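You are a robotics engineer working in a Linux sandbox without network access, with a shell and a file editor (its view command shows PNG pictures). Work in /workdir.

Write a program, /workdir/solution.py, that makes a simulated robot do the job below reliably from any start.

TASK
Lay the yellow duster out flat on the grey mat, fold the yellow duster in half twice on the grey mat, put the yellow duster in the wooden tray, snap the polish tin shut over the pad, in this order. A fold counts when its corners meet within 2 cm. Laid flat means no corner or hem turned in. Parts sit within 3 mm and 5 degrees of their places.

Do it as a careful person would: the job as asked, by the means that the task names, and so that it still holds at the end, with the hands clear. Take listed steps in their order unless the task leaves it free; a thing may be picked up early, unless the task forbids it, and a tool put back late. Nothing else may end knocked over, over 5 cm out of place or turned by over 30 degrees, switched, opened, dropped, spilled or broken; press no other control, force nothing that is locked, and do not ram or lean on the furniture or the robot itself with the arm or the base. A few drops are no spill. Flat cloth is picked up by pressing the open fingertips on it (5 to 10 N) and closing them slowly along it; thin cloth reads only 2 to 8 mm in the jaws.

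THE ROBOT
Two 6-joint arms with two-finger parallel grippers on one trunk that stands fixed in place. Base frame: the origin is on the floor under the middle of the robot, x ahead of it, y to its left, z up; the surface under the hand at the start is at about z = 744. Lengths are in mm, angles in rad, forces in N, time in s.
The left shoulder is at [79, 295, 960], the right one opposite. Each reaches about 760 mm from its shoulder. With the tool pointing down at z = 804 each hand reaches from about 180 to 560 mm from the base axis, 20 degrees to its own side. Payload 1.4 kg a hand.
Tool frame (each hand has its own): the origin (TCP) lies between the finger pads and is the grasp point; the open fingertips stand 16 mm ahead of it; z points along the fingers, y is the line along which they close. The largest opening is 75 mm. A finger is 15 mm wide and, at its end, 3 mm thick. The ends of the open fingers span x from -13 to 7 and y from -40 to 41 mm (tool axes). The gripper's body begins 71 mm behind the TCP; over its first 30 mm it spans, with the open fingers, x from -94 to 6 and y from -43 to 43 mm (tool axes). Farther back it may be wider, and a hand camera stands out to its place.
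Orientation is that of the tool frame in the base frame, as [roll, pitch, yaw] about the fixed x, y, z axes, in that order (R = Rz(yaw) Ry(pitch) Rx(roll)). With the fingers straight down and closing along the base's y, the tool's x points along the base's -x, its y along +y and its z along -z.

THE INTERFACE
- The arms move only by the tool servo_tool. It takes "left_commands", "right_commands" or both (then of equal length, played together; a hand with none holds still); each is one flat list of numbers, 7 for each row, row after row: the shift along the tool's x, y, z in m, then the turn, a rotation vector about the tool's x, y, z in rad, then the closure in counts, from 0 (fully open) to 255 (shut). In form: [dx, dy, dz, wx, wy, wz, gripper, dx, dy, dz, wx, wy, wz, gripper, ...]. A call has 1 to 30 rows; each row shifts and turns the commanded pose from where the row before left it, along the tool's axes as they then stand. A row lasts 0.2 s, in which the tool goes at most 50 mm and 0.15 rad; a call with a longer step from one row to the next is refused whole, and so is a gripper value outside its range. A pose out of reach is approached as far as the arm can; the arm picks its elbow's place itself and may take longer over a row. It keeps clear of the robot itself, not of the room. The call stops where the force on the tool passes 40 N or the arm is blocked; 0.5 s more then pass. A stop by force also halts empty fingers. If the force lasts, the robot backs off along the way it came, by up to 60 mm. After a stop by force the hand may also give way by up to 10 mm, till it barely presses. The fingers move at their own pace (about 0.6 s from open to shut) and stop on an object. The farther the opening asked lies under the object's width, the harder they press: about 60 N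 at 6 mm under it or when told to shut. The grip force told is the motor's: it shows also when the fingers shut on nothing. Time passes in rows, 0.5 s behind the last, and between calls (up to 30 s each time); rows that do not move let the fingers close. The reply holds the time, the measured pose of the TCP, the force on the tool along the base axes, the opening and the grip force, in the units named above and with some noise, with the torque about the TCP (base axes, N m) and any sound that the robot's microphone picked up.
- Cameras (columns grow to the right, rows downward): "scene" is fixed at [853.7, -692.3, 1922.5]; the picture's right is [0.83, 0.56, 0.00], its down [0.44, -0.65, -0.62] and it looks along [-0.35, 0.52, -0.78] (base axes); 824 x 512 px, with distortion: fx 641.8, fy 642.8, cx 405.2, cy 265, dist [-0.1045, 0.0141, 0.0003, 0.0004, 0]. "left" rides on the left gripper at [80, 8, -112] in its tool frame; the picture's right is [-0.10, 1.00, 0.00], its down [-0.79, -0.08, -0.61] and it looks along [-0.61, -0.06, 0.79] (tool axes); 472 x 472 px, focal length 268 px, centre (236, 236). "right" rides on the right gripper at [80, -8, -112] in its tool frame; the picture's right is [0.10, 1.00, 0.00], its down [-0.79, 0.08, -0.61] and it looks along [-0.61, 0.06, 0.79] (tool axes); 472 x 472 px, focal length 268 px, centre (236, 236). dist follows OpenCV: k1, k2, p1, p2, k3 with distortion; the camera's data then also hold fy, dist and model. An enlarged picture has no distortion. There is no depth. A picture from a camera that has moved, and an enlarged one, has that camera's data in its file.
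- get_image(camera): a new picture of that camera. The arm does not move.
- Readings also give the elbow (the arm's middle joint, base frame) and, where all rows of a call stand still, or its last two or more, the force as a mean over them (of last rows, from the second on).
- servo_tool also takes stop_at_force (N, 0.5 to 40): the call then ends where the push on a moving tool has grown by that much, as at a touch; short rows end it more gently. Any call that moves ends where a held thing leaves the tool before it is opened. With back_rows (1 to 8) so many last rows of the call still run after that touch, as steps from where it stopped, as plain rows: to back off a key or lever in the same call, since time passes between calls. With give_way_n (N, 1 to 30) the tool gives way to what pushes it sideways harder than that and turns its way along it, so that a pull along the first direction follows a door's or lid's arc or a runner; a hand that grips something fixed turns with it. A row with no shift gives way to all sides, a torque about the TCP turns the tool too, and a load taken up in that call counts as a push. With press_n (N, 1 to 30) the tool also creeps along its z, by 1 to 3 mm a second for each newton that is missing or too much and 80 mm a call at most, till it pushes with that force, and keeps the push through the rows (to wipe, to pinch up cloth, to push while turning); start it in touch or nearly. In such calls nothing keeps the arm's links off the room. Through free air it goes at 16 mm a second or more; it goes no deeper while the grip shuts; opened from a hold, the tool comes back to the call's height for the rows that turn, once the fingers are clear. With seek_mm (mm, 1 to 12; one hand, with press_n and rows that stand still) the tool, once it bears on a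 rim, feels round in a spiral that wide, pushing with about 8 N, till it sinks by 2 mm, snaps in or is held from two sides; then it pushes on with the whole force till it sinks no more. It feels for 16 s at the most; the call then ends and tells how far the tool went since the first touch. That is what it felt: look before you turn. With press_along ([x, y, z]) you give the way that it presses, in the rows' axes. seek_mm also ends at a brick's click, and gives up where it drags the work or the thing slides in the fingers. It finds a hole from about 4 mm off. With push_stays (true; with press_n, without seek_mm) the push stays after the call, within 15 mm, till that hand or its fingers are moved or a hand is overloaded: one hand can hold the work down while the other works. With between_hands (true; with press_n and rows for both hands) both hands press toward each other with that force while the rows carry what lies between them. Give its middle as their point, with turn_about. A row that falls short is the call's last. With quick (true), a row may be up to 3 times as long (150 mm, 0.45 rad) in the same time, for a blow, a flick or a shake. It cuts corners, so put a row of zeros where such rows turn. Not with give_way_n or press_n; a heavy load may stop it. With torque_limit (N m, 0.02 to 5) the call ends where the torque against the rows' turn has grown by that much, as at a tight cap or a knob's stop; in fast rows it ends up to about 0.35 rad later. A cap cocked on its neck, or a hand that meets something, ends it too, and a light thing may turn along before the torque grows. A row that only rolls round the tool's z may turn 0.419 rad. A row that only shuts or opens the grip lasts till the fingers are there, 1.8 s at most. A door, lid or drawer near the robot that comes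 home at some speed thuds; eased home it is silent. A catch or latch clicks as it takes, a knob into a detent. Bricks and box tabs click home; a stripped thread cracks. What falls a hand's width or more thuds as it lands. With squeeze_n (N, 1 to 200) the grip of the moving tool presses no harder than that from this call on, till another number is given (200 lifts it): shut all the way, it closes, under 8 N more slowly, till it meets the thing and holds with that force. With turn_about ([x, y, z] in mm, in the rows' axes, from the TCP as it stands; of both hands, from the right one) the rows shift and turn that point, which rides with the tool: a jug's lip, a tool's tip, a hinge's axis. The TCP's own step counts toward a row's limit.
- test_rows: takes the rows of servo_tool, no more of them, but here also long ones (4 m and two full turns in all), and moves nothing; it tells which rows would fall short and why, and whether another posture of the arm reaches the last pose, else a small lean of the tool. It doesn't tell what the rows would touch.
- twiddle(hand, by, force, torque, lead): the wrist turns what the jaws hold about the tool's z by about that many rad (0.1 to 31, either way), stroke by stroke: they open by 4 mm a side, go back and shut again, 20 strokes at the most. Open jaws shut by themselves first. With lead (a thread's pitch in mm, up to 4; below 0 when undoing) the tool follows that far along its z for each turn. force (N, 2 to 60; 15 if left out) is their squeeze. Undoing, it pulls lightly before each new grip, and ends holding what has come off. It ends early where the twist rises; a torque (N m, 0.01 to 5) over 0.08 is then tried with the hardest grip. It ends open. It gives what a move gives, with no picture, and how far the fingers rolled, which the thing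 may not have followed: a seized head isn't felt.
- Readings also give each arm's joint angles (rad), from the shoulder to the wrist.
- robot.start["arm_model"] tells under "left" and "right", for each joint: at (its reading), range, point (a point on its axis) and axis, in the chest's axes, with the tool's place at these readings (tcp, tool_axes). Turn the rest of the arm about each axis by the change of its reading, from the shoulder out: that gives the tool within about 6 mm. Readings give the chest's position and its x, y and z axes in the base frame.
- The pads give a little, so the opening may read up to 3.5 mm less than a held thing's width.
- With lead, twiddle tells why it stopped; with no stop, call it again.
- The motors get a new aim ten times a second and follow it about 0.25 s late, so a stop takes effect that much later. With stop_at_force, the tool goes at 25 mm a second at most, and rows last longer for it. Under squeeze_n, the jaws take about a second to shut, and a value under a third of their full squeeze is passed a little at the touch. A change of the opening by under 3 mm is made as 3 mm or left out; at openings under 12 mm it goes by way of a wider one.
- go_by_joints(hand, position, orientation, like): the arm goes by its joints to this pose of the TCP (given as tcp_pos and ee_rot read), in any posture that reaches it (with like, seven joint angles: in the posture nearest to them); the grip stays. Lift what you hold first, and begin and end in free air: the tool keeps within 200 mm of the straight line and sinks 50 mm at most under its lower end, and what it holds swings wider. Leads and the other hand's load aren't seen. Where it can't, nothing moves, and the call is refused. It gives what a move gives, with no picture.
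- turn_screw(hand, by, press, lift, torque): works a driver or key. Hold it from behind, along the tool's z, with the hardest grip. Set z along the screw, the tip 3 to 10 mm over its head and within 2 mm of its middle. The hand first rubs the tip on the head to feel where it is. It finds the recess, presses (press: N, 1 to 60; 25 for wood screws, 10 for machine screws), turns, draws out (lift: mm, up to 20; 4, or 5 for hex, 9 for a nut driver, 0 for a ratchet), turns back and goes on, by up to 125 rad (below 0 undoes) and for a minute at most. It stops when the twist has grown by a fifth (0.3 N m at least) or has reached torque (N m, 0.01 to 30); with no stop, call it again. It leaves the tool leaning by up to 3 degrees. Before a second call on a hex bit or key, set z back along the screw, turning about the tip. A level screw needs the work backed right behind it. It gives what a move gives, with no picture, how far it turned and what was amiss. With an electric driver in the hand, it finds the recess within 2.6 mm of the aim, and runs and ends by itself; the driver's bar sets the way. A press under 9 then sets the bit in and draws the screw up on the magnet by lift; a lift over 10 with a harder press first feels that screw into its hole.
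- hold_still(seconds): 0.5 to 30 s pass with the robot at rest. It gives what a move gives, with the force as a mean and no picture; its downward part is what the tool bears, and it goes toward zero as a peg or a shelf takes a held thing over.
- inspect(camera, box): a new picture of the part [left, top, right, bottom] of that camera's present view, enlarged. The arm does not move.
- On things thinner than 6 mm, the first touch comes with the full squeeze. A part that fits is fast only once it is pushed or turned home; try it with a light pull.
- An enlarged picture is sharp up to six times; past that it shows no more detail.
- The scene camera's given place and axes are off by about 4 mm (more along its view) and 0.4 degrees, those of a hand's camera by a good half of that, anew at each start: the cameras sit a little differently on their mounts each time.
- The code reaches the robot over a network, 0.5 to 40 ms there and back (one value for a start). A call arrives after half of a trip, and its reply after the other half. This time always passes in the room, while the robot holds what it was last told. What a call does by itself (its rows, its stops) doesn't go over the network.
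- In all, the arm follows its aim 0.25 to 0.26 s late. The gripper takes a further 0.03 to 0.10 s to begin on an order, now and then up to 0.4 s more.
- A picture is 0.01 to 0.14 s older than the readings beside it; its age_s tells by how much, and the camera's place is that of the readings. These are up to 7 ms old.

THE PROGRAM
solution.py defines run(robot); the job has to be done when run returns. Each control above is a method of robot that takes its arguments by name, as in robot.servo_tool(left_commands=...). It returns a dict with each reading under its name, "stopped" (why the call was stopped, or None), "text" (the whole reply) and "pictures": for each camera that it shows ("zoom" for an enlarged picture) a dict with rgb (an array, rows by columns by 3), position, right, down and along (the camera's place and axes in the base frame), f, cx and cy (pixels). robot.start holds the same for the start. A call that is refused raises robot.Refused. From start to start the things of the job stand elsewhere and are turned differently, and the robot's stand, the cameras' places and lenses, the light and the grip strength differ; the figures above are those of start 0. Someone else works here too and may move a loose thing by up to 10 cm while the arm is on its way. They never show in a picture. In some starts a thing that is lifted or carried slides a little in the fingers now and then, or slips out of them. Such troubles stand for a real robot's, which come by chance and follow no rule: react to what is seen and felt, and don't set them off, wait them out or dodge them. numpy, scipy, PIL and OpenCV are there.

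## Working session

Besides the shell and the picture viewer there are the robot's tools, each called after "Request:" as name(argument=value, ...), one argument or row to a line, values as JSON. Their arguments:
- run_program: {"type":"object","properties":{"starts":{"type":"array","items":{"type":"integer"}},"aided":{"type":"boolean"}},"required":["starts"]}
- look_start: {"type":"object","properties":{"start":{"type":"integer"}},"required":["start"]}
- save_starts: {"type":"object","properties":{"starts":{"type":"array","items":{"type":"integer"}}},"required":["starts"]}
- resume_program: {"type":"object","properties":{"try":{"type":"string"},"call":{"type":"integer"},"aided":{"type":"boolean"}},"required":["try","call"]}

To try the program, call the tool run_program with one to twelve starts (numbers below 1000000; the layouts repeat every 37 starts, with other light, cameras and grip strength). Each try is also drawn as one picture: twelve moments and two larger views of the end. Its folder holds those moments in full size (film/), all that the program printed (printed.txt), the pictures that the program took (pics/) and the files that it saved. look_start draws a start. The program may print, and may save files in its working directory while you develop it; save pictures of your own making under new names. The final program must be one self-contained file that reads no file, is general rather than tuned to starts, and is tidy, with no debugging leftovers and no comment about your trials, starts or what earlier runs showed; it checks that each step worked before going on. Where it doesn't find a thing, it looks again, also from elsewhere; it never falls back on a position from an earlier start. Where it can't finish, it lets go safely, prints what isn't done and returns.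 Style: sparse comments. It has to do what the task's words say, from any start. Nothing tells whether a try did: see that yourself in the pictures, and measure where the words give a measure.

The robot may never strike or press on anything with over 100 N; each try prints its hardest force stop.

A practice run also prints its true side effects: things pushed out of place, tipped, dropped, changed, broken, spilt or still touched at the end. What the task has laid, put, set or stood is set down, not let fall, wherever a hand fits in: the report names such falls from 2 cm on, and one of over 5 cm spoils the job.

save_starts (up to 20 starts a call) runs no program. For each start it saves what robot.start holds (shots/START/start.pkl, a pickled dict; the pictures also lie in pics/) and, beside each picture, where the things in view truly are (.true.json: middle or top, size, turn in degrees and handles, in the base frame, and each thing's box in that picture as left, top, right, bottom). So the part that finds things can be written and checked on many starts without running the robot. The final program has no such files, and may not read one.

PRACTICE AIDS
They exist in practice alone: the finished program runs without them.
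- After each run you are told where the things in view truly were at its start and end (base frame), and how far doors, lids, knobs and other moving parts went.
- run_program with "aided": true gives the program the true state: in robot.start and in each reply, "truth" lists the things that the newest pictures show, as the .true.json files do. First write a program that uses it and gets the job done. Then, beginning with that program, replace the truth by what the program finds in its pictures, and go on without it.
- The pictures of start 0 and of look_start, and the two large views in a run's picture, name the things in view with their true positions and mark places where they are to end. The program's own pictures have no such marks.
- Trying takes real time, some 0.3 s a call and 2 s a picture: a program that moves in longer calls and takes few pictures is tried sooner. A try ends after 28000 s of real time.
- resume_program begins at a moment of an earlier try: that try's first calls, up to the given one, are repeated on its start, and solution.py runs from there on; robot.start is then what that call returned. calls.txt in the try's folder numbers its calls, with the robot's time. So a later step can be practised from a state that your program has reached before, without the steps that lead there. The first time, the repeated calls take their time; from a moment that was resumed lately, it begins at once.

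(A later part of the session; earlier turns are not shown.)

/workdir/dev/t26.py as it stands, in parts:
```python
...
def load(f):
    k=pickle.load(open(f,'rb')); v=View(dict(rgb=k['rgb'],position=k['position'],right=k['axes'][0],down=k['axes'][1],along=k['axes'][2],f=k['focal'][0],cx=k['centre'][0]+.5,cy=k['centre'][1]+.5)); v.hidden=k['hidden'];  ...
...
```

```bash
cd /workdir && cat src/30_outline.py src/40_bench.py dev/debug.py
```

```text
# ---------------------------------------------------------------- outlines

def filled(mask):
    contours, _ = cv2.findContours(mask.astype(np.uint8), cv2.RETR_EXTERNAL, cv2.CHAIN_APPROX_NONE)
    return cv2.drawContours(np.zeros(mask.shape, np.uint8), contours, -1, 1, cv2.FILLED) > 0


def fit_line(points):
    middle = points.mean(0)
    direction = np.linalg.svd(points - middle, full_matrices=False)[2][0]
    return middle, direction * np.sign(direction @ (points[-1] - points[0]))


def crossing(first, second):
    return first[0] + first[1] * ((second[0] - first[0]) @ across(second[1])) / (first[1] @ across(second[1]) + 1e-9)


def straight_run(points, slack=6):
    """The chord from the first point as far as the points keep to a straight line."""
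    for end in range(10, len(points), 3):
        if abs((points[:end] - points[0]) @ across(unit(points[end] - points[0]))).max() > slack:
            return points[end - 3] - points[0]
    return points[-1] - points[0]


class Tip:
    """A place on the rim; its quality tells how much it looks like one of the duster's corners."""

    def __init__(self, outline, index):
        sides = [outline.rim[(index + way * np.arange(200)) % len(outline.rim)] for way in (1, -1)]
        lines = [fit_line(side[5:26]) for side in sides]
        self.point = outline.rim[index]
        self.angle = (heading(lines[1][1]) - heading(lines[0][1])) % (2 * np.pi)
        self.inward = toward(heading(lines[0][1]) + self.angle / 2)
        self.hems = [straight_run(side) for side in sides]
        self.blunt = norm(crossing(*lines) - self.point)
        if self.blunt < 9 and abs(self.angle - np.pi / 2) < 0.45:
            self.point = crossing(*lines)
        square = np.exp(-((self.angle - np.pi / 2) / 0.35) ** 2 - (max(self.blunt - 4, 0) / 7) ** 2)
        straight = np.mean([min(norm(hem) / 120, 1) for hem in self.hems])
        self.quality = max(square * (0.4 + 0.6 * straight), float(np.interp(self.angle, (1.1, 2.6), (0.45, 0))))

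    def link(self, other):
        """How likely the other tip is the next corner along one of this one's hems."""
        chord = other.point - self.point
        fits = max(np.exp(-(wrap(heading(hem) - heading(chord)) / 0.22) ** 2) * min(norm(hem) / norm(chord), 1) ** 0.5
                   for hem in self.hems)
        return self.quality * fits * np.interp(norm(chord), (120, 320, 375, 410), (0, 1, 1, 0))


class Outline:
    """Where a thing lies: of its colour in some view and of another in none."""

    CELL = 2

    def __init__(self, frame, views, colour=View.yellow, z=MAT_Z + 2, thinnest=1):
        self.grid, self.views = Grid(frame, 560, self.CELL), views
        level = self.grid.level(z)
        seen, bare = np.zeros((2, *level.shape[:2]), bool)
        for view in views:
            thing = filled(colour(view))
            seen |= view.sample(thing, level) > 0.5
            bare |= view.sample(~thing & ~view.hidden, level) > 0.5
        self.mask = filled(largest(grown(shrunk(seen & ~bare, thinnest), thinnest)))
        self.area = self.mask.sum() * self.CELL ** 2
        if self.area < 2500:
            raise Setback('it is not in sight')
        contour = max(cv2.findContours(self.mask.astype(np.uint8), cv2.RETR_EXTERNAL, cv2.CHAIN_APPROX_NONE)[0],
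                      key=len)[:, 0]
        self.rim, self.sure = self.traced(contour, grown(bare, 3)[contour[:, 1], contour[:, 0]])
        self.points = self.grid.points[self.mask]
        self.centre = self.points.mean(0)

    def traced(self, contour, sure):
        """The rim anticlockwise in steps of one cell, and where it borders on bare table."""
        rim = gaussian_filter1d(self.grid.place(contour), 1.2, axis=0, mode='wrap')
        if cv2.contourArea(rim.astype(np.float32), True) < 0:
            rim, sure = rim[::-1], sure[::-1]
        way = np.r_[0, np.cumsum(np.linalg.norm(np.diff(rim, axis=0), axis=1))]
        steps = np.arange(0, way[-1], self.CELL)
        return np.c_[np.interp(steps, way, rim[:, 0]), np.interp(steps, way, rim[:, 1])], np.interp(steps, way, sure) > 0.5

    def strayed(self, other):
        """How far most of the rim lies from the other outline's."""
        rim = self.rim[self.sure] if self.sure.any() else self.rim
        return np.median(np.linalg.norm(rim[::4, None] - other.rim, axis=2).min(1))

    def corner(self, guess, inward, reach=20):
        """The corner near the guess whose edges face against these two directions."""
        along = np.roll(self.rim, -3, 0) - np.roll(self.rim, 3, 0)
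        facing = np.c_[-along[:, 1], along[:, 0]] @ inward.T / (np.linalg.norm(along, axis=1, keepdims=True) + 1e-9)
        for _ in range(2):
            local = (self.rim - guess) @ inward.T
            on_edge = self.sure[:, None] & (facing > 0.85) & (abs(local) < reach) & (abs(local[:, ::-1] - 28) < 24)
            guess = guess + [np.median(local[on, k]) if on.sum() > 4 else 0 for k, on in enumerate(on_edge.T)] @ inward
            reach = 12
        return guess

    def tips(self):
        """The places where the rim sticks out, and plain places between them."""
        ahead, behind = (np.roll(self.rim, shift, 0) - self.rim for shift in (-18, 18))
        angles = (np.arctan2(behind[:, 1], behind[:, 0]) - np.arctan2(ahead[:, 1], ahead[:, 0])) % (2 * np.pi)
        free, found = self.sure & (angles < 3.4), []
        for index in np.argsort(angles):
            if free[index]:
                found.append(Tip(self, index))
                free[np.arange(index - 20, index + 21) % len(free)] = False
        return found


class Rectangle:
    """The four straight edges that fit an outline; the corners run anticlockwise from the near left one."""

    def __init__(self, outline, frame):
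        rim = outline.rim
        corners = cv2.boxPoints(cv2.minAreaRect(rim.astype(np.float32))).astype(float)
        angles = [(heading(corner - corners.mean(0)) - frame.yaw - np.pi / 2) % (2 * np.pi) for corner in corners]
        corners = corners[np.argsort(angles)]
        for slack in (30, 12, 6):
            lines = []
            for start, end in zip(corners, np.roll(corners, -1, 0)):
                along, off = ((rim - start) @ np.c_[unit(end - start), across(unit(end - start))]).T
                near = (abs(along / norm(end - start) - 0.5) < 0.42) & (abs(off) < slack)
                lines.append(fit_line(rim[near]) if near.sum() > 10 else (start, unit(end - start)))
            corners = np.array([crossing(lines[i - 1], lines[i]) for i in range(4)])
        self.corners, self.centre = corners, corners.mean(0)
        self.edges = np.roll(corners, -1, 0) - corners
        self.lengths = np.linalg.norm(self.edges, axis=1)
        self.width, self.depth = self.lengths[0::2].mean(), self.lengths[1::2].mean()
        self.yaw = heading(self.edges[1] - self.edges[3])
        border = np.vstack([corner + np.outer(np.linspace(0, 1, 60), edge) for corner, edge in zip(corners, self.edges)])
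        apart = np.linalg.norm(border[:, None] - rim, axis=2)
        self.dent = max(apart.min(0).max(), apart.min(1).max())

    def misfit(self, first, second):
        """How far the edges are from having these two lengths in turn."""
        return min(abs(self.lengths - sides).max() for sides in ([first, second] * 2, [second, first] * 2))

    def inward(self, corner):
        """The directions of the two edges that leave a corner."""
        return np.array([unit(self.edges[corner]), across(unit(self.edges[corner]))])

    def middle(self, edge):
        """An edge's middle and the direction along it."""
        return self.corners[edge] + self.edges[edge] / 2, unit(self.edges[edge])


# ---------------------------------------------------------------- the workplace

ARM_SPREAD = vec(*[0.03] * 6, *[6] * 3, *[0.004] * 3, *[2] * 3)
PARKED = {LEFT: (vec(330, 330, 1040), tool(0, 0.2), OPEN), RIGHT: (vec(330, -330, 1040), tool(0, 0.2), OPEN)}
STAY = (None, None, None)


class Bench:
    """The robot at the table, and where the mat lies."""

    def __init__(self, robot):
        self.rig = Rig(robot)
        self.mat = self.work = None
        self.usual = {}

    def find_mat(self):
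        rig = self.rig
        for attempt in range(3):
            view = rig.masked(View(rig.picture(SCENE)), SCENE)
            rough = rough_mat(view)

            def model(x):
                return [(view.moved(turn(x[:3]), view.position, x[3:6]), Frame(rough.origin + x[6:8], rough.yaw + x[8]))]

            fit, support = fit_to_rim(model, vec(*[0.005] * 3, *[4] * 3, 30, 30, 0.1), (14, 6, 3), 0.5)
            if support >= 25:
                rig.scene_error, self.mat = fit[:6], model(fit)[0][1]
                rig.mat, self.work = self.mat, Frame((0, 0), self.mat.yaw)
                return
            rig.go({hand: (tip + [-70, 0, 60 * attempt], R, grip) for hand, (tip, R, grip) in PARKED.items()})
        raise Setback('the grey mat is not in sight')

    def calibrate(self):
        """Learns how each arm's readings are off, from several views of the mat's edges."""
        rig = self.rig
        tours = {LEFT: [(170, 200, 300, 0.4), (-20, 250, 240, -0.3), (60, 330, 380, 0.2), (100, 150, 400, -0.3)],
                 RIGHT: [(170, -190, 300, -0.3), (-80, -220, 240, 0.4), (130, 130, 330, 0.0), (60, -150, 420, 0.2)]}
        seen = {hand: [] for hand in HANDS}
        for stops in zip(*tours.values()):
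            goals = {}
            for hand, (x, y, height, swing) in zip(tours, stops):
                target = at(self.mat.world((x, y)), MAT_Z)
                goals[hand] = (*rig.viewpoint(hand, target, height, bearing(hand, target) + swing), OPEN)
            rig.move(goals, rest=1)
            for hand in HANDS:
                seen[hand].append((rig.masked(View(rig.picture(hand)), hand), rig.reading(hand)))
        for hand in HANDS:
            def model(x):
                return [(rig.corrected(view, hand, reading, x), self.mat) for view, reading in seen[hand]]

            errors, support = fit_to_rim(model, ARM_SPREAD, (36, 16, 6, 3), 0.7)
            note('calibrated', hand, np.degrees(errors[:6]), errors[6:9], np.degrees(errors[9:12]), errors[12:], support)
            if support < 80:
                raise Setback("the mat's edges are not in sight")
            rig.errors[hand] = self.usual[hand] = errors

    def sighted(self, hand):
        """The hand's view; the mat's edges in it tell how the arm is off in this posture."""
        rig = self.rig
        view, reading = View(rig.picture(hand)), rig.reading(hand)
        view.hidden = rig.masked(rig.corrected(view, hand, reading, rig.errors[hand]), hand).hidden

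        def errors(change):
            return self.usual[hand] + np.r_[change, np.zeros(6)]

        change, support = fit_to_rim(lambda x: [(rig.corrected(view, hand, reading, errors(x)), self.mat)],
                                     vec(*[0.008] * 6, *[2] * 3), (12, 4), 0.7)
        rig.errors[hand] = self.usual[hand] #dev
        before = rig.pose(hand) #dev
        rig.errors[hand] = errors(change * (support >= 20))
        note('  sighted', hand, support, rig.tip(hand) - before[0], 57.3 * before[1] @ turn_between(before[1], rig.pose(hand)[1]))
        return rig.corrected(view, hand, reading, rig.errors[hand])

    def on_mat(self, points, margin=0):
        return (abs(self.mat.local(points)) < MAT_HALF - margin).all()

    def clears(self, tip, R):
        """Whether the hand keeps off the mat and off what stands beside it."""
        parts = tip + (np.vstack([HAND_BODY, HAND_CAMERA]) - TIP) @ R.T
        side = self.mat.local(parts)[:, 1]
        return (parts[:, 2] - MAT_Z > np.select([side > MAT_HALF[1] + 15, side < -MAT_HALF[1] - 55], [42, 155], 8)).all()

    def overlook(self, hand, point, height=420):
        target = at(point, MAT_Z)
        return (*self.rig.viewpoint(hand, target, height, bearing(hand, target) / 2), OPEN)

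    def scene_view(self, xs=(-300, 300), ys=(-290, 520)):
        return self.rig.zoom_on([at(self.mat.world(corner), MAT_Z) for corner in itertools.product(xs, ys)])

    def press(self, hand, goal=STAY, rows=5, force=8, **options):
        """Presses straight down while the rows run."""
        down = [round(float(v), 3) for v in -UP @ self.rig.pose(hand)[1]]
        return self.rig.move({hand: goal}, rows=rows, press_n=force, press_along=down, **options)

    def touch(self, hand, force=8):
        """Sinks until the fingertips bear on something, and tells at what height."""
        for _ in range(4):
            before = self.rig.tip(hand)[2]
            self.press(hand, force=force)
            if self.rig.force(hand)[2] > force / 2 or abs(self.rig.tip(hand)[2] - before) < 1:
                break
        return self.rig.tip(hand)[2]

    def park(self, hands=HANDS):
        rig = self.rig
        rig.go({hand: [(at(rig.tip(hand), max(rig.tip(hand)[2], 900)), None, None), PARKED[hand]] for hand in hands})


# ---- dev hooks
import time as _t, pickle as _p
np.set_printoptions(linewidth=220,suppress=True,precision=1)
_LOG=open('log.txt','w'); _S={'n':0,'truth':None,'img':0,'t0':_t.time(),'time':0}
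def note(*a): print(*[round(x,2) if isinstance(x,float) else x for x in a],file=_LOG,flush=True)
LIMIT=[700,2400]
class Watchdog(BaseException): pass
class Spy:
    def __init__(s,r): s.r=r; s.start=r.start; s.Refused=r.Refused; _S['truth']=r.start.get('truth')
    def __getattr__(s,name):
        f=getattr(s.r,name)
        def call(**k):
            if _S['n']>LIMIT[0] or _t.time()-_S['t0']>LIMIT[1]: raise Watchdog()
            t=_t.time(); r=f(**k); _S['n']+=1
            if r.get('truth'): _S['truth']=r['truth']
            if 'time_s' in r:
                _S['time']=r['time_s']
                extra=[l for l in r['text'].split('\n') if l and not l.startswith(('left_','right_','chest','time_s','left joints','right joints','taken'))]
                hs=[h for h in HANDS if h+'_commands' in k] or [k.get('hand','left')]
                note(f"  #{_S['n']} {name} t={r['time_s']} w={_t.time()-_S['t0']:.0f}",len(k.get(hs[0]+'_commands',[]))//7,{a:b for a,b in k.items() if 'commands' not in a and a!='press_along'} or '',*[f"{h[0]}{np.round(r[h+'_tcp_pos']).astype(int).tolist()} F{np.round(r[h+'_contact_force']).astype(int).tolist()} g{r[h+'_finger_gap']}" for h in hs],*extra)
            return r
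        return call
def true(name):
    return next((x for x in (_S['truth'] or []) if x['name']==name and 'centre' in x),None)
def show(bench,o,marks=(),tag=''):
    g=Grid(Frame(bench.mat.world((0,40)),bench.mat.yaw+np.pi/2),350,1.4); L=g.level(MAT_Z+2)[::-1,:][::1,::-1][:, :]
    L=g.level(MAT_Z+2)[:,::-1]
    def px(p):
        q=(g.frame.local(p)-g.ticks[0])/g.cell; return (int(round(len(g.ticks)-1-q[0])),int(round(q[1])))
    im=np.zeros(L.shape,np.float32); done=np.zeros(L.shape[:2],bool)
    for v in o.views[::-1]:
        c=np.dstack([v.sample(v.rgb[...,i],L) for i in (2,1,0)]); ok=(v.sample(~v.hidden|v.yellow(),L)>.5)&~done
        im[ok]=c[ok]; done|=ok
    im=np.ascontiguousarray(np.clip(np.nan_to_num(im)*1.3,0,255).astype(np.uint8))
    for p,s in zip(o.rim,o.sure): cv2.circle(im,px(p),0,(0,255,0) if s else (0,0,255))
    d=true('yellow duster'); _S['img']+=1; s=f"{_S['img']} #{_S['n']} t={_S['time']:.0f} A={o.area/SIDE**2:.2f}"
    if d:
        for i,c in enumerate(d['own_corners']):
            cv2.circle(im,px(c),3,(255,0,255),-1); cv2.putText(im,f'{i}:{c[2]-744:.0f}',px(c),0,.45,(255,255,255),1)
        note('VIEW',s,'corners',np.array(d['own_corners']).astype(int).tolist(),'open',d['lies_open'],'top',d['top_z']); s+=f" open={d['lies_open']}"
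    else: note('VIEW',s)
    for h in HANDS: cv2.drawMarker(im,px(bench.rig.tip(h)),(255,255,0),cv2.MARKER_CROSS,10,1)
    for m in marks: cv2.drawMarker(im,px(m),(0,0,255),cv2.MARKER_TILTED_CROSS,10,1)
    cv2.putText(im,s+' '+tag,(4,im.shape[0]-8),0,.55,(255,255,255),1)
    cv2.imwrite(f"v{_S['img']:02d}.jpg",im)
    _p.dump(dict(rim=o.rim,sure=o.sure,mask=np.packbits(o.mask),shape=o.mask.shape,mat=(bench.mat.origin,bench.mat.yaw),truth=d),open(f"o{_S['img']:02d}.pkl",'wb'))
def snap(b,name,hand=None):
    rig=b.rig; _S['img']+=1
    if hand: v=rig.look(hand)
    else:
        P=[rig.tip(h)+d for h in HANDS if b.hands.holds(h) for d in (vec(0,0,80),vec(0,0,-100))]+[at(b.bench.mat.world((x,y)),744) for x in (-200,100) for y in (220,-120)]
        v=rig.zoom_on(P)
    cv2.imwrite(f"v{_S['img']:02d}.jpg",cv2.putText(v.rgb[...,::-1].copy(),name,(4,40),0,.7,(255,255,255),1))
    d=true('yellow duster')
    if d: note('SNAP',_S['img'],name,'corners',np.array(d['own_corners']).astype(int).tolist(),'open',d['lies_open'],'top',d['top_z'],*[rig.tip(h) for h in HANDS])
def run(robot):
    import traceback
    try: main(Spy(robot))
    except (Exception,Watchdog): note(traceback.format_exc()); print(traceback.format_exc().strip().split('\n')[-1])
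def dump(views,tip,*a):
    d=true('yellow duster'); C=np.array(d['own_corners']) if d else np.zeros((0,3)); ims=[]
    for v in views:
        im=v.rgb[...,::-1].copy()
        cv2.drawMarker(im,tuple(int(x) for x in v.project(tip)),(0,0,255),cv2.MARKER_TILTED_CROSS,12,1)
        for i,c in enumerate(C): cv2.putText(im,str(i),tuple(int(x) for x in np.clip(v.project(c),-99,9999)),0,.6,(255,0,255),2)
        ims.append(cv2.resize(im,(int(im.shape[1]*472/im.shape[0]),472)))
    _S['img']+=1; cv2.imwrite(f"v{_S['img']:02d}.jpg",np.hstack(ims))
    note('TIP',_S['img'],tip,*a,'corners',C.astype(int).tolist(),'err',C[C[:,2].argmin()]-tip if len(C) else '')
def ready(robot,cls=None):
    b=(cls or Bench)(robot); rig=b.rig; key=str(np.round(rig.scene.position,1).tolist())
    _r.seed(key+str(robot.start.get('time_s',0))+str(_t.time()))
    if key in CALIB and robot.start.get('time_s',0)>1:
        c=CALIB[key]; rig.errors={h:np.array(c[h]) for h in HANDS}; rig.scene_error=np.array(c['scene']); b.usual=dict(rig.errors); rig.mat=b.mat=Frame(*c['mat']); b.work=Frame((0,0),b.mat.yaw)
    else: b.find_mat(); b.calibrate()
    open('calib.txt','w').write(repr({key:dict({h:rig.errors[h].tolist() for h in HANDS},scene=rig.scene_error.tolist(),mat=(b.mat.origin.tolist(),b.mat.yaw),work=(b.work.origin.tolist(),b.work.yaw))}))
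    return b
import random as _r
def variant(name,options):
    v=_r.choice(options); note('VARIANT',name,v); return v
def measure():
    d=true('yellow duster')
    if not d: return ''
    C=np.array(d['own_corners']); D=np.linalg.norm(C[:,None]-C,axis=2)+1e4*np.eye(4)
    return f"TRUE {C.astype(int).tolist()} pairs {np.sort(D,1)[:,0].round()} all {D[D<1e4].max():.0f} top {d['top_z']}"
def keep(t,tag,view):
    _S['img']+=1
    _p.dump(dict(tag=tag,rgb=view.rgb,position=view.position,axes=view.axes,focal=view.focal,centre=view.centre,dist=view.dist,hidden=view.hidden,truth=_S['truth'],pose=t.rig.pose(LEFT),gap=t.rig.gap(LEFT),mat=t.bench.mat.origin),open(f"k{_S['img']:02d}.pkl",'wb'))
    cv2.imwrite(f"k{_S['img']:02d}.jpg",view.rgb[...,::-1])
def fault(s): note('FAULT',s)
def peek(rig,hand,tag,point=None,half=75):
    tip,R=rig.pose(hand); p=tip if point is None else point
    eye=vec(80,8 if hand==LEFT else -8,-112)-TIP; s=1 if hand==LEFT else -1
    ax=np.array([[-.1*s,1,0],[-.79,-.08*s,-.61],[-.61,-.06*s,.79]]); l=ax@((p-tip)@R-eye); c=236+268*l[:2]/l[2]
    c=np.clip(c,half,472-half)
    im=rig.picture(hand,[c[0]-half,c[1]-half,c[0]+half,c[1]+half])['rgb'][...,::-1].copy(); _S['img']+=1
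    cv2.imwrite(f"p{hand[0]}{_S['img']:02d}.jpg",cv2.putText(im,tag,(4,70),0,1.2,(255,255,255),2))
    note('PEEK',_S['img'],hand,tag,tip,rig.gap(hand),rig.force(hand),measure())
def closeup(b,o):
    v=b.rig.zoom_on([at(p,750) for p in o.rim[::5]]); _S['img']+=1
    cv2.imwrite(f"v{_S['img']:02d}.jpg",v.rgb[...,::-1]); note('SNAP',_S['img'],'closeup')

def lidstate(R,name='polish tin lid'):
    l,t=true(name),true('polish tin')
    if not(l and t): return 'none'
    d=np.subtract(l['centre'],t['centre'])
    return f"TRUE off {(d[:2]@R[:2,:2]).round(1).tolist()} z {l['centre'][2]} tilt {l['tilt']} tin {t['centre']} {t['tilt']}"
def zoomed(t,tag,point,radius):
    rig=t.rig; tip,R=rig.pose(LEFT); eye=vec(80,8,-112)-TIP
    ax=np.array([[-.1,1,0],[-.79,-.08,-.61],[-.61,-.06,.79]]); l=ax@((point-tip)@R-eye); c=236+268*l[:2]/l[2]; h=268*radius/l[2]*1.1
    c=np.clip(c,h,472-h); keep(t,'z'+tag,rig.look(LEFT,[c[0]-h,c[1]-h,c[0]+h,c[1]+h]))
```

```bash
cd /workdir && cat src/70_tin.py; cat dev/seq.py dev/pf.sh dev/tl.sh dev/mt.py; ls runs | tail -15
```

```text
# ---------------------------------------------------------------- the polish tin

class Round:
    """An upright round thing; its colour shows on its top and as far as the skirt reaches down from it."""

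    def __init__(self, name, radius, height, colour, skirt=0):
        self.name, self.radius, self.height, self.colour, self.skirt = name, radius, height, colour, skirt

    def match(self, view, guess, top, reach, cell, band):
        """The place within reach of the guess where the thing's outline shows best, and how well (at most 1)."""
        eye = view.position
        shrink = (eye[2] - top) / (eye[2] - top + self.skirt)
        foot = (eye[:2] - guess) * (1 - shrink)
        small = Grid(Frame((0, 0), 0), cell * np.ceil((self.radius + norm(foot) + band) / cell), cell)
        beyond = np.min([np.linalg.norm(small.points - share * foot, axis=2) - self.radius * (1 + share * (shrink - 1))
                         for share in np.linspace(0, 1, 7)], axis=0)
        kernel = (np.clip(-beyond / cell, -0.5, 0.5) * (abs(beyond) < band)).astype(np.float32)
        kernel /= 2 * np.where(kernel > 0, kernel[kernel > 0].sum(), -kernel[kernel < 0].sum())
        grid = Grid(Frame(guess, 0), reach + small.ticks[-1], cell)
        signs = np.where(view.hidden & ~self.colour(view), 0, 2.0 * self.colour(view) - 1)
        score = cv2.matchTemplate(np.nan_to_num(view.sample(signs, grid.level(top))), kernel, cv2.TM_CCORR)
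        _, best, _, cells = cv2.minMaxLoc(score)
        return grid.place(np.add(cells, len(kernel) // 2)), best

    def locate(self, view, guess, foot=TABLE_Z, reach=120):
        """The thing's centre, and how well it shows there."""
        top = foot + self.height
        centre, _ = self.match(view, guess, top, reach, 2, 14)
        centre, _ = self.match(view, centre, top, 10, 1, 8)
        note('  locate', self.name, *self.match(view, centre, top, 4, 0.25, 5))
        return self.match(view, centre, top, 4, 0.25, 5)


POLISH_LEVEL, SHUT_LEVEL = 26, 35
PAD = Round('pad', 18.3, 17, View.cream, 4)
PAD_IN_TIN = Round('pad', 18.3, POLISH_LEVEL + 17, View.cream, 4)
HELD_PAD = Round('pad', 17.5, 17, lambda view: view.cream(-0.35), 15)
LID = Round('lid', 27.8, 13, View.crimson, 13)
TIN = Round('tin', 24.6, 46, View.inside_tin)


class Tin:
    """Putting the pad into the tin and the lid on it, with the left hand."""

    def __init__(self, bench):
        self.bench, self.rig = bench, bench.rig
        self.sag, self.taken_from = 0.0, None

    def find(self, *things):
        """Where these things stand."""
        bench, rig = self.bench, self.rig
        best = {thing: (None, 0.28) for thing in things}
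        for spot, height in (((-170, 410), 420), ((-90, 480), 380), ((-150, 250), 380), ((60, 450), 440), ((0, 100), 440)):
            rig.go({LEFT: bench.overlook(LEFT, bench.mat.world(spot), height)}, rest=1)
            view = rig.look(LEFT)
            keep(self, 'over', view)
            for thing in things:
                best[thing] = max(best[thing], thing.locate(view, bench.mat.world(spot), reach=260), key=lambda found: found[1])
            if all(score > 0.55 for _, score in best.values()):
                break
        for thing, (place, _) in best.items():
            if place is None:
                raise Setback(f'the {thing.name} is not in sight')
        return [place for place, _ in best.values()]

    def orientation(self, place, goal):
        """A hold that suits both places and leaves the fingers the most room beside the first."""
        rig = self.rig
        view = rig.look(LEFT)
        taken = ~(view.green() | view.grey())

        def crowding(azimuth):
            spots = [at(place + toward(azimuth) * ahead + across(toward(azimuth)) * side, TABLE_Z + 15)
                     for ahead in (-12, 0, 12) for side in (-60, -50, -42, 42, 50, 60)]
            return np.nanmean(np.r_[view.sample(taken, np.array([spots]))[0], 0])

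        costs = {azimuth: 4 * crowding(azimuth) + 0.4 * abs(azimuth - bearing(LEFT, place))
                 for azimuth in np.arange(-1.9, 1.9, 0.1)}
        options = itertools.product(costs, np.arange(-0.4, 0.75, 0.1), (0, 10))
        for azimuth, tilt, leeway in sorted(options, key=lambda o: costs[o[0]] + 4 * abs(o[1]) + o[2]):
            R = tool(azimuth, tilt)
            if all(rig.fits(LEFT, tip, R, leeway=leeway) for point in (place, goal)
                   for tip in (at(point, TABLE_Z), at(point, TABLE_Z + 85), self.beside(point, TABLE_Z + 108, R))):
                note('orientation', azimuth, tilt, leeway)
                return R
        raise Setback('the tin or its parts are out of reach')

    def beside(self, place, z, R):
        """Where the fingertips, and what they hold, do not hide the place from the hand's camera."""
        return at(place + unit(-R[:2, 0]) * max(45 + 100 * R[2, 0], 0), z)

    def close_look(self, thing, place, R, foot=TABLE_Z):
        """Hovers beside the thing until it is seen to stay where it is."""
        rig = self.rig
        for _ in range(4):
            over = self.beside(place, max(foot + thing.height + 62, TABLE_Z + 85), R)
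            if not rig.fits(LEFT, over, R, 0, 14):
                break
            rig.go({LEFT: (over, R, None)}, rest=1)
            view = rig.look(LEFT)
            keep(self, thing.name, view)
            before, (place, score) = place, thing.locate(view, place, foot)
            if score < 0.45:
                break
            if norm(place - before) < 15:
                return place, view
        raise Setback(f'the {thing.name} is not where it was')

    def pick(self, thing, place, R, opening, rise, squeeze):
        """Takes a thing from the table; tells where its foot's middle lies from the fingertips."""
        rig = self.rig
        rig.move({LEFT: (None, None, closure(opening))})
        place, _ = self.close_look(thing, place, R)
        rig.go({LEFT: [(at(place, TABLE_Z + 60), R, None), (at(place, TABLE_Z + 26), R, None)]}, step=30)
        rig.settle({LEFT: (at(place, TABLE_Z + 8), R, None)}, 1)
        table = self.bench.touch(LEFT)
        note('touch', thing.name, rig.tip(LEFT), rig.force(LEFT), place)
        if table > TABLE_Z + 11:
            raise Setback(f'the fingers do not get round the {thing.name}')
        rig.settle({LEFT: (at(place, table + rise), R, None)}, 1)
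        rig.move({LEFT: (None, None, SHUT)}, rows=2, squeeze_n=squeeze)
        self.sag, self.taken_from = table - TABLE_Z, rig.pose(LEFT)
        self.confirm(thing)
        note('held', thing.name, rig.gap(LEFT), at(place, table) - rig.tip(LEFT))
        return at(place, table) - rig.tip(LEFT)

    def confirm(self, thing):
        if not -14 < self.rig.gap(LEFT) - 2 * thing.radius < 6:
            raise Setback(f'the {thing.name} is not in the fingers')

    def in_hand(self, thing, offset, view):
        """How far the held thing is seen from the offset at which it was taken, in the tool's axes."""
        tip, R = self.rig.pose(LEFT)
        centre, score = thing.locate(view, (tip + offset)[:2], (tip + offset)[2], 24)
        return at(centre - (tip + offset)[:2], 0) @ R * (score > 0.25)

    def bring_over(self, thing, offset, tin, R, level):
        """Brings the held thing's foot over the tin, to this level."""
        for height in (TIN.height + 18, level):
            self.rig.settle({LEFT: (at(tin, TABLE_Z + self.sag + height) - offset, R, None)}, 0.7)
        self.confirm(thing)

    def release(self, gap):
        rig = self.rig
        rig.move({LEFT: (None, None, closure(gap))}, rows=2)
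        rig.go({LEFT: (rig.tip(LEFT) + 50 * UP, None, None)}, step=22)
        self.taken_from = None

    def put_pad(self):
        """Lets the pad go in the tin's mouth, which is too narrow for the fingers to open in."""
        rig = self.rig
        pad, tin = self.find(PAD, TIN)
        R = self.orientation(pad, tin)
        if norm(pad - tin) > 30:
            offset = self.pick(PAD, pad, R, 58, 8, 10)
            rig.go({LEFT: (at(rig.tip(LEFT), TABLE_Z + 85), R, None)}, step=30)
            tin, view = self.close_look(TIN, tin, R)
            self.confirm(PAD)
            offset += at(R @ (self.in_hand(HELD_PAD, offset, view) / 2 - [1.3, 0, 0]), 0)
            self.bring_over(PAD, offset, tin, R, TIN.height + 2.5 + offset[2])
            note('PAD down', rig.tip(LEFT), rig.force(LEFT), lidstate(R, 'round pad'))
            under, score = TIN.locate(rig.look(LEFT), tin, reach=20)
            if score < 0.25 or norm(under - tin) > 9:
                raise Setback('the tin is not under the pad')
            self.release(50)
        tin, view = self.close_look(TIN, tin, R)
        pad, score = PAD_IN_TIN.locate(view, tin, reach=30)
        note('PAD in', lidstate(R, 'round pad'), score)
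        if score < 0.5 or norm(pad - tin) > 10:
            raise Setback('the pad does not lie in the tin')

    def put_lid(self):
        rig = self.rig
        lid, tin = self.find(LID, PAD_IN_TIN)
        R = self.orientation(lid, tin)
        offset = self.pick(LID, lid, R, FULL_GAP, 2, 200)
        seen = self.in_hand(LID, offset, rig.look(LEFT))
        rig.go({LEFT: (at(rig.tip(LEFT), TABLE_Z + 85), R, None)}, step=30)
        tin, view = self.close_look(TIN, tin, R)
        self.confirm(LID)
        note('in hand', seen, self.in_hand(LID, offset, view))
        if norm(self.in_hand(LID, offset, view) - seen) > 3.5:
            raise Setback('the lid has slid in the fingers')
        offset += at(R @ [0.6, seen[1] / 2, 0], 0)
        self.bring_over(LID, offset, tin, R, TIN.height + 5)
        note('LID over', rig.tip(LEFT), lidstate(R))
        for force in (6, 13, 20):
            self.bench.press(LEFT, rows=7, force=force)
            level = rig.tip(LEFT)[2] + offset[2] - self.sag - TABLE_Z
            note('LID', force, 'level', float(level), rig.force(LEFT), lidstate(R))
            if level < SHUT_LEVEL + 3:
                break
        if not SHUT_LEVEL - 8 < level < SHUT_LEVEL + 6:
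            raise Setback('the lid does not go onto the tin')
        self.release(FULL_GAP)
        self.press_home(tin, R)

    def press_home(self, tin, R):
        """Presses on the lid's middle; its height tells whether it is home."""
        rig = self.rig
        lid, _ = self.close_look(LID, tin, R, TABLE_Z + SHUT_LEVEL)
        top = TABLE_Z + self.sag + SHUT_LEVEL + LID.height
        rig.go({LEFT: (at(lid, top + 40), R, closure(24))}, step=30)
        rig.settle({LEFT: (at(lid, top + 12), R, None)}, 1)
        self.bench.touch(LEFT)
        self.bench.press(LEFT, rows=8, force=30)
        proud = rig.tip(LEFT)[2] - top
        note('LID pressed', float(proud), rig.force(LEFT), lidstate(R))
        rig.go({LEFT: (at(lid, top + 70), R, None)}, step=25)
        if not -11 < proud < -0.5:
            raise Setback('the lid does not sit on the tin')

    def give_back(self):
        """Sets down whatever is still held where it was taken from."""
        rig = self.rig
        if self.taken_from and rig.gap(LEFT) > 15:
            tip, R = self.taken_from
            high = max(rig.tip(LEFT)[2], TABLE_Z + 85 * (norm((tip - rig.tip(LEFT))[:2]) > 10))
            rig.go({LEFT: [(at(rig.tip(LEFT), high), None, None), (at(tip, high), R, None), (tip + 14 * UP, R, None)]}, step=30)
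            self.bench.touch(LEFT, 5)
            self.release(min(rig.gap(LEFT) + 24, FULL_GAP))
        self.taken_from = None
        rig.move({LEFT: (at(rig.tip(LEFT), max(rig.tip(LEFT)[2], 860)), None, None)})
        self.bench.park([LEFT])


import sys,re,glob,cv2,numpy as np
# seq.py RUN H COLS starts... : survey views and hangs of each start in a row
run,H,N=sys.argv[1],int(sys.argv[2]),int(sys.argv[3]); rows=[]; W0=H*43//40
for s in sys.argv[4:]:
    d=f'runs/{run}_start{s}'; L=[l for l in open(d+'/log.txt') if not l.startswith('  #')]; ims=[]; last=None; sur=None; span=''
    for i,l in enumerate(L):
        if l.startswith('VIEW'): last=int(l.split()[1])
        if l.startswith('stretch'): span=l.split()[1][:3]
        if l.startswith(('SURVEY','STRIP','PACK','STOWED')):
            im=cv2.resize(cv2.imread(f'{d}/v{last:02d}.jpg')[70:470,60:490],(W0,H),interpolation=cv2.INTER_AREA)
            cv2.putText(im,f'{s} v{last} {l.split()[0]}',(3,14),0,.45,(255,255,255),1); ims.append(im); sur=im
            m=re.search(r'MAT ([-\d.]+) ([-\d.]+) ([-\d.]+)',''.join(L))
        if l.startswith('NIP') and sur is not None:
            import pickle; o=pickle.load(open(glob.glob(d+'/o*.pkl')[0],'rb')); org,yaw=o['mat']
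            p=np.array(re.search(r'at \[([^\]]*)\]',l).group(1).split(),float)-org; x,y=p@[np.cos(yaw),np.sin(yaw)],p@[-np.sin(yaw),np.cos(yaw)]
            c=((250-(y-40)/1.4-60)*W0/430,(250-x/1.4-70)*H/400); ok=float(l.split()[3])>1
            cv2.drawMarker(sur,(int(c[0]),int(c[1])),(255,0,0) if ok else (0,0,255),cv2.MARKER_TILTED_CROSS,8,2)
        if l.startswith('SNAP') and N>0:
            im=cv2.imread(f'{d}/v{int(l.split()[1]):02d}.jpg'); y=(im[...,2].astype(int)-im[...,0]>60)&(im[...,1]>0.68*im[...,2]); cx=int(np.median(np.nonzero(y)[1])) if y.any() else 0
            w=min(im.shape[1],int(im.shape[0]*.7)); x0=int(np.clip(cx-w//2,0,im.shape[1]-w))
            im=cv2.resize(im[:,x0:x0+w],(int(H*.7),H),interpolation=cv2.INTER_AREA); cv2.putText(im,span,(3,H-6),0,.5,(0,255,255),1); ims.append(im)
        if l.startswith(('LAY','FETCH','SETBACK','FAULT')) and sur is not None:
            cv2.putText(sur,' '.join(l.split()[l.startswith('SET'):][:5])[:30],(3,H-6-14*l.startswith(('SET','FAU'))),0,.42,(0,255,255),1)
    n=abs(N)
    if ims: rows+=[np.hstack(ims[i:i+n]) for i in range(0,len(ims),n)]
W=max(r.shape[1] for r in rows)
cv2.imwrite('view/a.jpg',np.vstack([np.pad(r,((0,0),(0,W-r.shape[1]),(0,0))) for r in rows]))
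#!/bin/sh
cd /workdir; for r in $@; do grep -E "NIP|BEFORE|brush|PEEK|SNAP.*corners|PACK|CLEAR|ENDS|STRIP|STOWED|short|Setback|Error" runs/${r}/log.txt | cut -c1-250; done; python3 dev/mt.py view/a.jpg 400 4 $(for r in $@; do ls runs/${r}/p[lr][0-9]*.jpg; grep ^SNAP runs/${r}/log.txt | awk -v r=$r '{printf "runs/%s/v%02d.jpg\n",r,$2}'; done)
#!/bin/sh
cd /workdir; r=$1; shift; for s in $@; do echo "== $s: $(grep -E "^LID|^in hand|SETBACK|^PAD in|^orient|Error" runs/${r}_start$s/log.txt | sed -E 's/tin \[.*//; s/ \[[^]]*\] TRUE/ /; s/TRUE //; s/orientation/or/' | cut -c1-110 | tr '\n' '|')"; done
import sys,glob,cv2,numpy as np,os
# mt.py out H cols files...
out,H,cols=sys.argv[1],int(sys.argv[2]),int(sys.argv[3]); fs=sys.argv[4:]
ims=[]
for f in fs:
    i=cv2.imread(f); i=cv2.resize(i,(int(i.shape[1]*H/i.shape[0]),H),interpolation=cv2.INTER_AREA)
    cv2.putText(i,f.replace('runs/','').replace('start','').replace('.jpg','').replace('.png',''),(3,14),0,.45,(255,255,255),1); ims.append(i)
rows=[np.hstack(ims[i:i+cols]) for i in range(0,len(ims),cols)]
W=max(r.shape[1] for r in rows)
cv2.imwrite(out,np.vstack([np.pad(r,((0,0),(0,W-r.shape[1]),(0,0))) for r in rows]))
044_start35
044_start8
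044_start9
045_start0
045_start1
045_start10
045_start16
045_start19
045_start2
045_start28
045_start29
045_start3
045_start4
045_start5
045_start9
```

```bash
cd /workdir && for s in 0 5 10 19 29; do echo == $s; grep -nE "^(SURVEY|STRIP|PACK|STOWED|ENDS|PEEK|NIP)" runs/045_start$s/log.txt | tail -12 | cut -c1-235; done 2>&1 | head -40; python3 - <<'E'
import json,glob,pickle
o=pickle.load(open(sorted(glob.glob('/workdir/runs/045_start0/o*.pkl'))[-1],'rb')); print(o['truth'])
E
```

```text
== 0
147:NIP right => 2.1 at [ 512.8 -277.4] err [-1.6 -0.1 -3.3] att [ 2.9  0.  90.8]
158:STRIP lengths [355.7 174.6 354.6 171.9] dent 7.9 flat was [353.3 345.1 349.4 348.8] TRUE [[523, 32, 751], [523, 34, 745], [515, -326, 745], [516, -318, 745]] pairs [6. 6. 8. 8.] all 360 top 753.0
180:NIP left => 2.1 at [358.1  28.7] err [-1.1 -0.1  3.6] att [  -3.8    0.8 -144.9]
199:NIP right => 2.3 at [511.9  23. ] err [ 0.6 -0.8 -1.3] att [ -0.2 -20.2   6.5]
200:PEEK 21 right nip [518.9   5.4 743.9] 2.3 [-0.9  3.4  9.1] TRUE [[496, 10, 765], [509, 12, 746], [521, -315, 745], [522, -307, 745]] pairs [23. 23.  8.  8.] all 327 top 765.0
205:ENDS guessed [ 348.  -145.9  522.5 -150.1] seen [ 361.3 -163.1  538.  -165.7] TRUE [[497, 19, 923], [504, 32, 906], [531, -163, 745], [533, -155, 745]] pairs [23. 23.  8.  8.] all 257 top 923.0
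209:ENDS shift [4.6 3.1] TRUE [[507, -61, 823], [514, -53, 803], [531, -163, 745], [533, -155, 745]] pairs [23. 23.  8.  8.] all 131 top 823.0
212:PEEK 24 right laid [ 525.6 -126.4  759. ] 2.2 [-2.9 -0.9  1. ] TRUE [[513, -132, 781], [517, -125, 760], [532, -164, 745], [533, -156, 745]] pairs [22. 22.  8.  8.] all 52 top 781.0
213:PEEK 25 left laid [ 377.1 -132.6  758.6] 2.0 [-0.2  0.5  1.4] TRUE [[513, -132, 781], [517, -125, 760], [532, -164, 745], [533, -156, 745]] pairs [22. 22.  8.  8.] all 52 top 781.0
220:PACK lengths [175.3 177.3 177.8 184.1] dent 4.91 strip was [355.7 174.6 354.6 171.9] TRUE [[528, -162, 758], [517, -137, 758], [533, -164, 745], [534, -156, 745]] pairs [14. 27.  8.  8.] all 34 top 766.0
246:NIP left => 7.2 at [451.5  -3. ] err [-1.8 -2.5  1.6] att [-4.6 -3.   1.6]
257:STOWED lengths [174.8 189.1 185.8 180.8] dent 15.39 reach [-86.3 -90.3] [106.9 102.1] TRUE [[652, 157, 758], [642, 181, 760], [646, 130, 747], [648, 150, 747]] pairs [14. 26. 20. 14.] all 53 top 780.0
== 5
147:NIP right => 2.3 at [ 469.2 -217.7] err [ 0.  -1.2 -5.3] att [ 2.9 -0.  89.6]
158:STRIP lengths [357.  169.9 355.  173.2] dent 4.23 flat was [355.7 348.9 351.2 344.5] TRUE [[520, 23, 745], [509, 15, 756], [518, -333, 752], [518, -335, 746]] pairs [17. 17.  6.  6.] all 358 top 764.0
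177:NIP left => 2.3 at [358.2  17.2] err [-0.2  1.9 -2.4] att [  -3.8    0.8 -143.6]
199:NIP right => 6.6 at [506.4  18.4] err [-0.2 -0.1 -2.2] att [ -0.1 -17.4   7.9]
200:PEEK 21 right nip [511.3  -0.4 742.5] 6.6 [-0.4  4.1  8.5] TRUE [[515, -6, 752], [501, -6, 770], [519, -328, 752], [519, -332, 746]] pairs [23. 23.  7.  7.] all 327 top 771.0
205:ENDS guessed [ 352.7 -149.6  522.6 -149.3] seen [ 342.  -158.9  518.8 -161.5] TRUE [[509, 19, 909], [501, 5, 929], [515, -162, 752], [515, -168, 746]] pairs [26. 26.  8.  8.] all 252 top 929.0
209:ENDS shift [4.1 3.8] TRUE [[502, -53, 811], [498, -61, 836], [515, -162, 752], [515, -168, 746]] pairs [27. 27.  8.  8.] all 141 top 836.0
214:PEEK 24 right laid [ 503.6 -121.8  757.9] 2.6 [-5.9 -0.3  0.4] TRUE [[507, -124, 764], [504, -131, 789], [515, -161, 754], [515, -168, 746]] pairs [26. 26. 11. 11.] all 58 top 789.0
215:PEEK 25 left laid [ 357.4 -127.5  758.7] 2.3 [ 4.5 -1.6  0.5] TRUE [[507, -124, 764], [504, -131, 789], [515, -161, 754], [515, -168, 746]] pairs [26. 26. 11. 11.] all 58 top 789.0
222:PACK lengths [179.8 173.4 182.4 191.6] dent 5.56 strip was [357.  169.9 355.  173.2] TRUE [[506, -158, 763], [499, -173, 754], [516, -163, 748], [515, -168, 747]] pairs [19. 18.  5.  5.] all 21 top 766.0
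248:NIP left => 3.0 at [441.1   4.4] err [-2.4 -0.4 -3.5] att [-4.8 -2.7 -2.2]
259:STOWED lengths [180.1 183.2 181.9 186.4] dent 9.32 reach [-94.9 -70.9] [100.3 119.2] TRUE [[597, 231, 762], [587, 210, 758], [602, 216, 750], [602, 211, 748]] pairs [20. 18.  5.  5.] all 25 top 771.0
== 10
142:NIP right => 2.2 at [ 484.  -322.6] err [-1.1  0.5 -2.8] att [ -2.9  -0.2 -85.8]
153:STRIP lengths [355.4 174.1 355.9 172.9] dent 5.02 flat was [354.4 350.5 352.  350.2] TRUE [[530, 15, 748], [529, 16, 745], [527, -343, 745], [526, -338, 750]] pairs [3. 3. 7. 7.] all 359 top 756.0
174:NIP left => 2.2 at [360.5   8.1] err [-0.4 -0.3 -1.8] att [  -3.8    0.7 -142.9]
202:NIP right => 2.5 at [508.4   8.7] err [ 0.6 -0.6 -1. ] att [  0.1 -17.4   8.6]
203:PEEK 21 right nip [516.6 -17.8 745.2] 2.5 [-0.4  3.4 10.7] TRUE [[522, -12, 753], [528, -12, 750], [531, -332, 745], [531, -325, 751]] pairs [7. 7. 9. 9.] all 320 top 767.0
208:ENDS guessed [ 354.1 -164.   528.2 -163.1] seen [ 353.  -183.1  528.8 -183.6] TRUE [[511, 6, 905], [515, 9, 903], [529, -184, 745], [529, -177, 750]] pairs [5. 5. 9. 9.] all 250 top 922.0
212:ENDS shift [4.2 2.3] TRUE [[516, -64, 812], [520, -61, 808], [529, -184, 745], [529, -177, 750]] pairs [6. 6. 9. 9.] all 138 top 830.0
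217:PEEK 24 right laid [ 513.4 -146.3  757.8] 2.5 [-5.8  0.4  1.9] TRUE [[518, -142, 763], [522, -139, 758], [529, -184, 745], [530, -177, 750]] pairs [7. 7. 9. 9.] all 47 top 782.0
218:PEEK 25 left laid [ 367.4 -154.1  759.1] 2.2 [3.8 1.  0.7] TRUE [[518, -142, 763], [522, -139, 758], [529, -184, 745], [530, -177, 750]] pairs [7. 7. 9. 9.] all 47 top 782.0
225:PACK lengths [178.  185.9 182.8 182.5] dent 4.95 strip was [355.4 174.1 355.9 172.9] TRUE [[527, -175, 771], [528, -163, 761], [529, -184, 745], [530, -177, 750]] pairs [16. 16.  9.  9.] all 28 top 771.0
248:NIP left => 6.2 at [447.7 -17.2] err [-0.5 -0.8  0.4] att [-4.6 -5.8  0.8]
259:STOWED lengths [177.3 178.4 182.2 183.9] dent 5.81 reach [-105.6  -88.8] [ 93.1 111.8] TRUE [[518, 87, 761], [516, 104, 758], [519, 82, 747], [519, 86, 750]] pairs [11. 17.  5.  5.] all 25 top 770.0
== 19
{'name': 'yellow duster', 'centre': [565.0, 229.0, 752.0], 'corners': [[475.0, 142.0, 759.0], [646.0, 130.0, 747.0], [637.0, 320.0, 757.0], [484.0, 315.0, 747.0]], 'top_z': 780.0, 'own_corners': [[652.0, 157.0, 758.0], [642.0, 181.0, 760.0], [646.0, 130.0, 747.0], [648.0, 150.0, 747.0]], 'lies_open': 0.26}
```

```bash
cd /workdir && dev/pf.sh 045_start0 >/dev/null; ls runs/045_start0/p[lr]*.jpg; for s in 0 19; do grep -E "^SNAP.*closeup" runs/045_start$s/log.txt; done; f() { s=$1; ls runs/045_start$s/p[lr][0-9]*.jpg; grep -E "^SNAP.*closeup" runs/045_start$s/log.txt | awk -v r=$s '{printf "runs/045_start%s/v%02d.jpg\n",r,$2}'; }; python3 dev/mt.py view/a.jpg 380 4 $(f 0; f 10; f 29)
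```

```text
runs/045_start0/pl25.jpg
runs/045_start0/pr21.jpg
runs/045_start0/pr24.jpg
SNAP 27 closeup
SNAP 30 closeup
```

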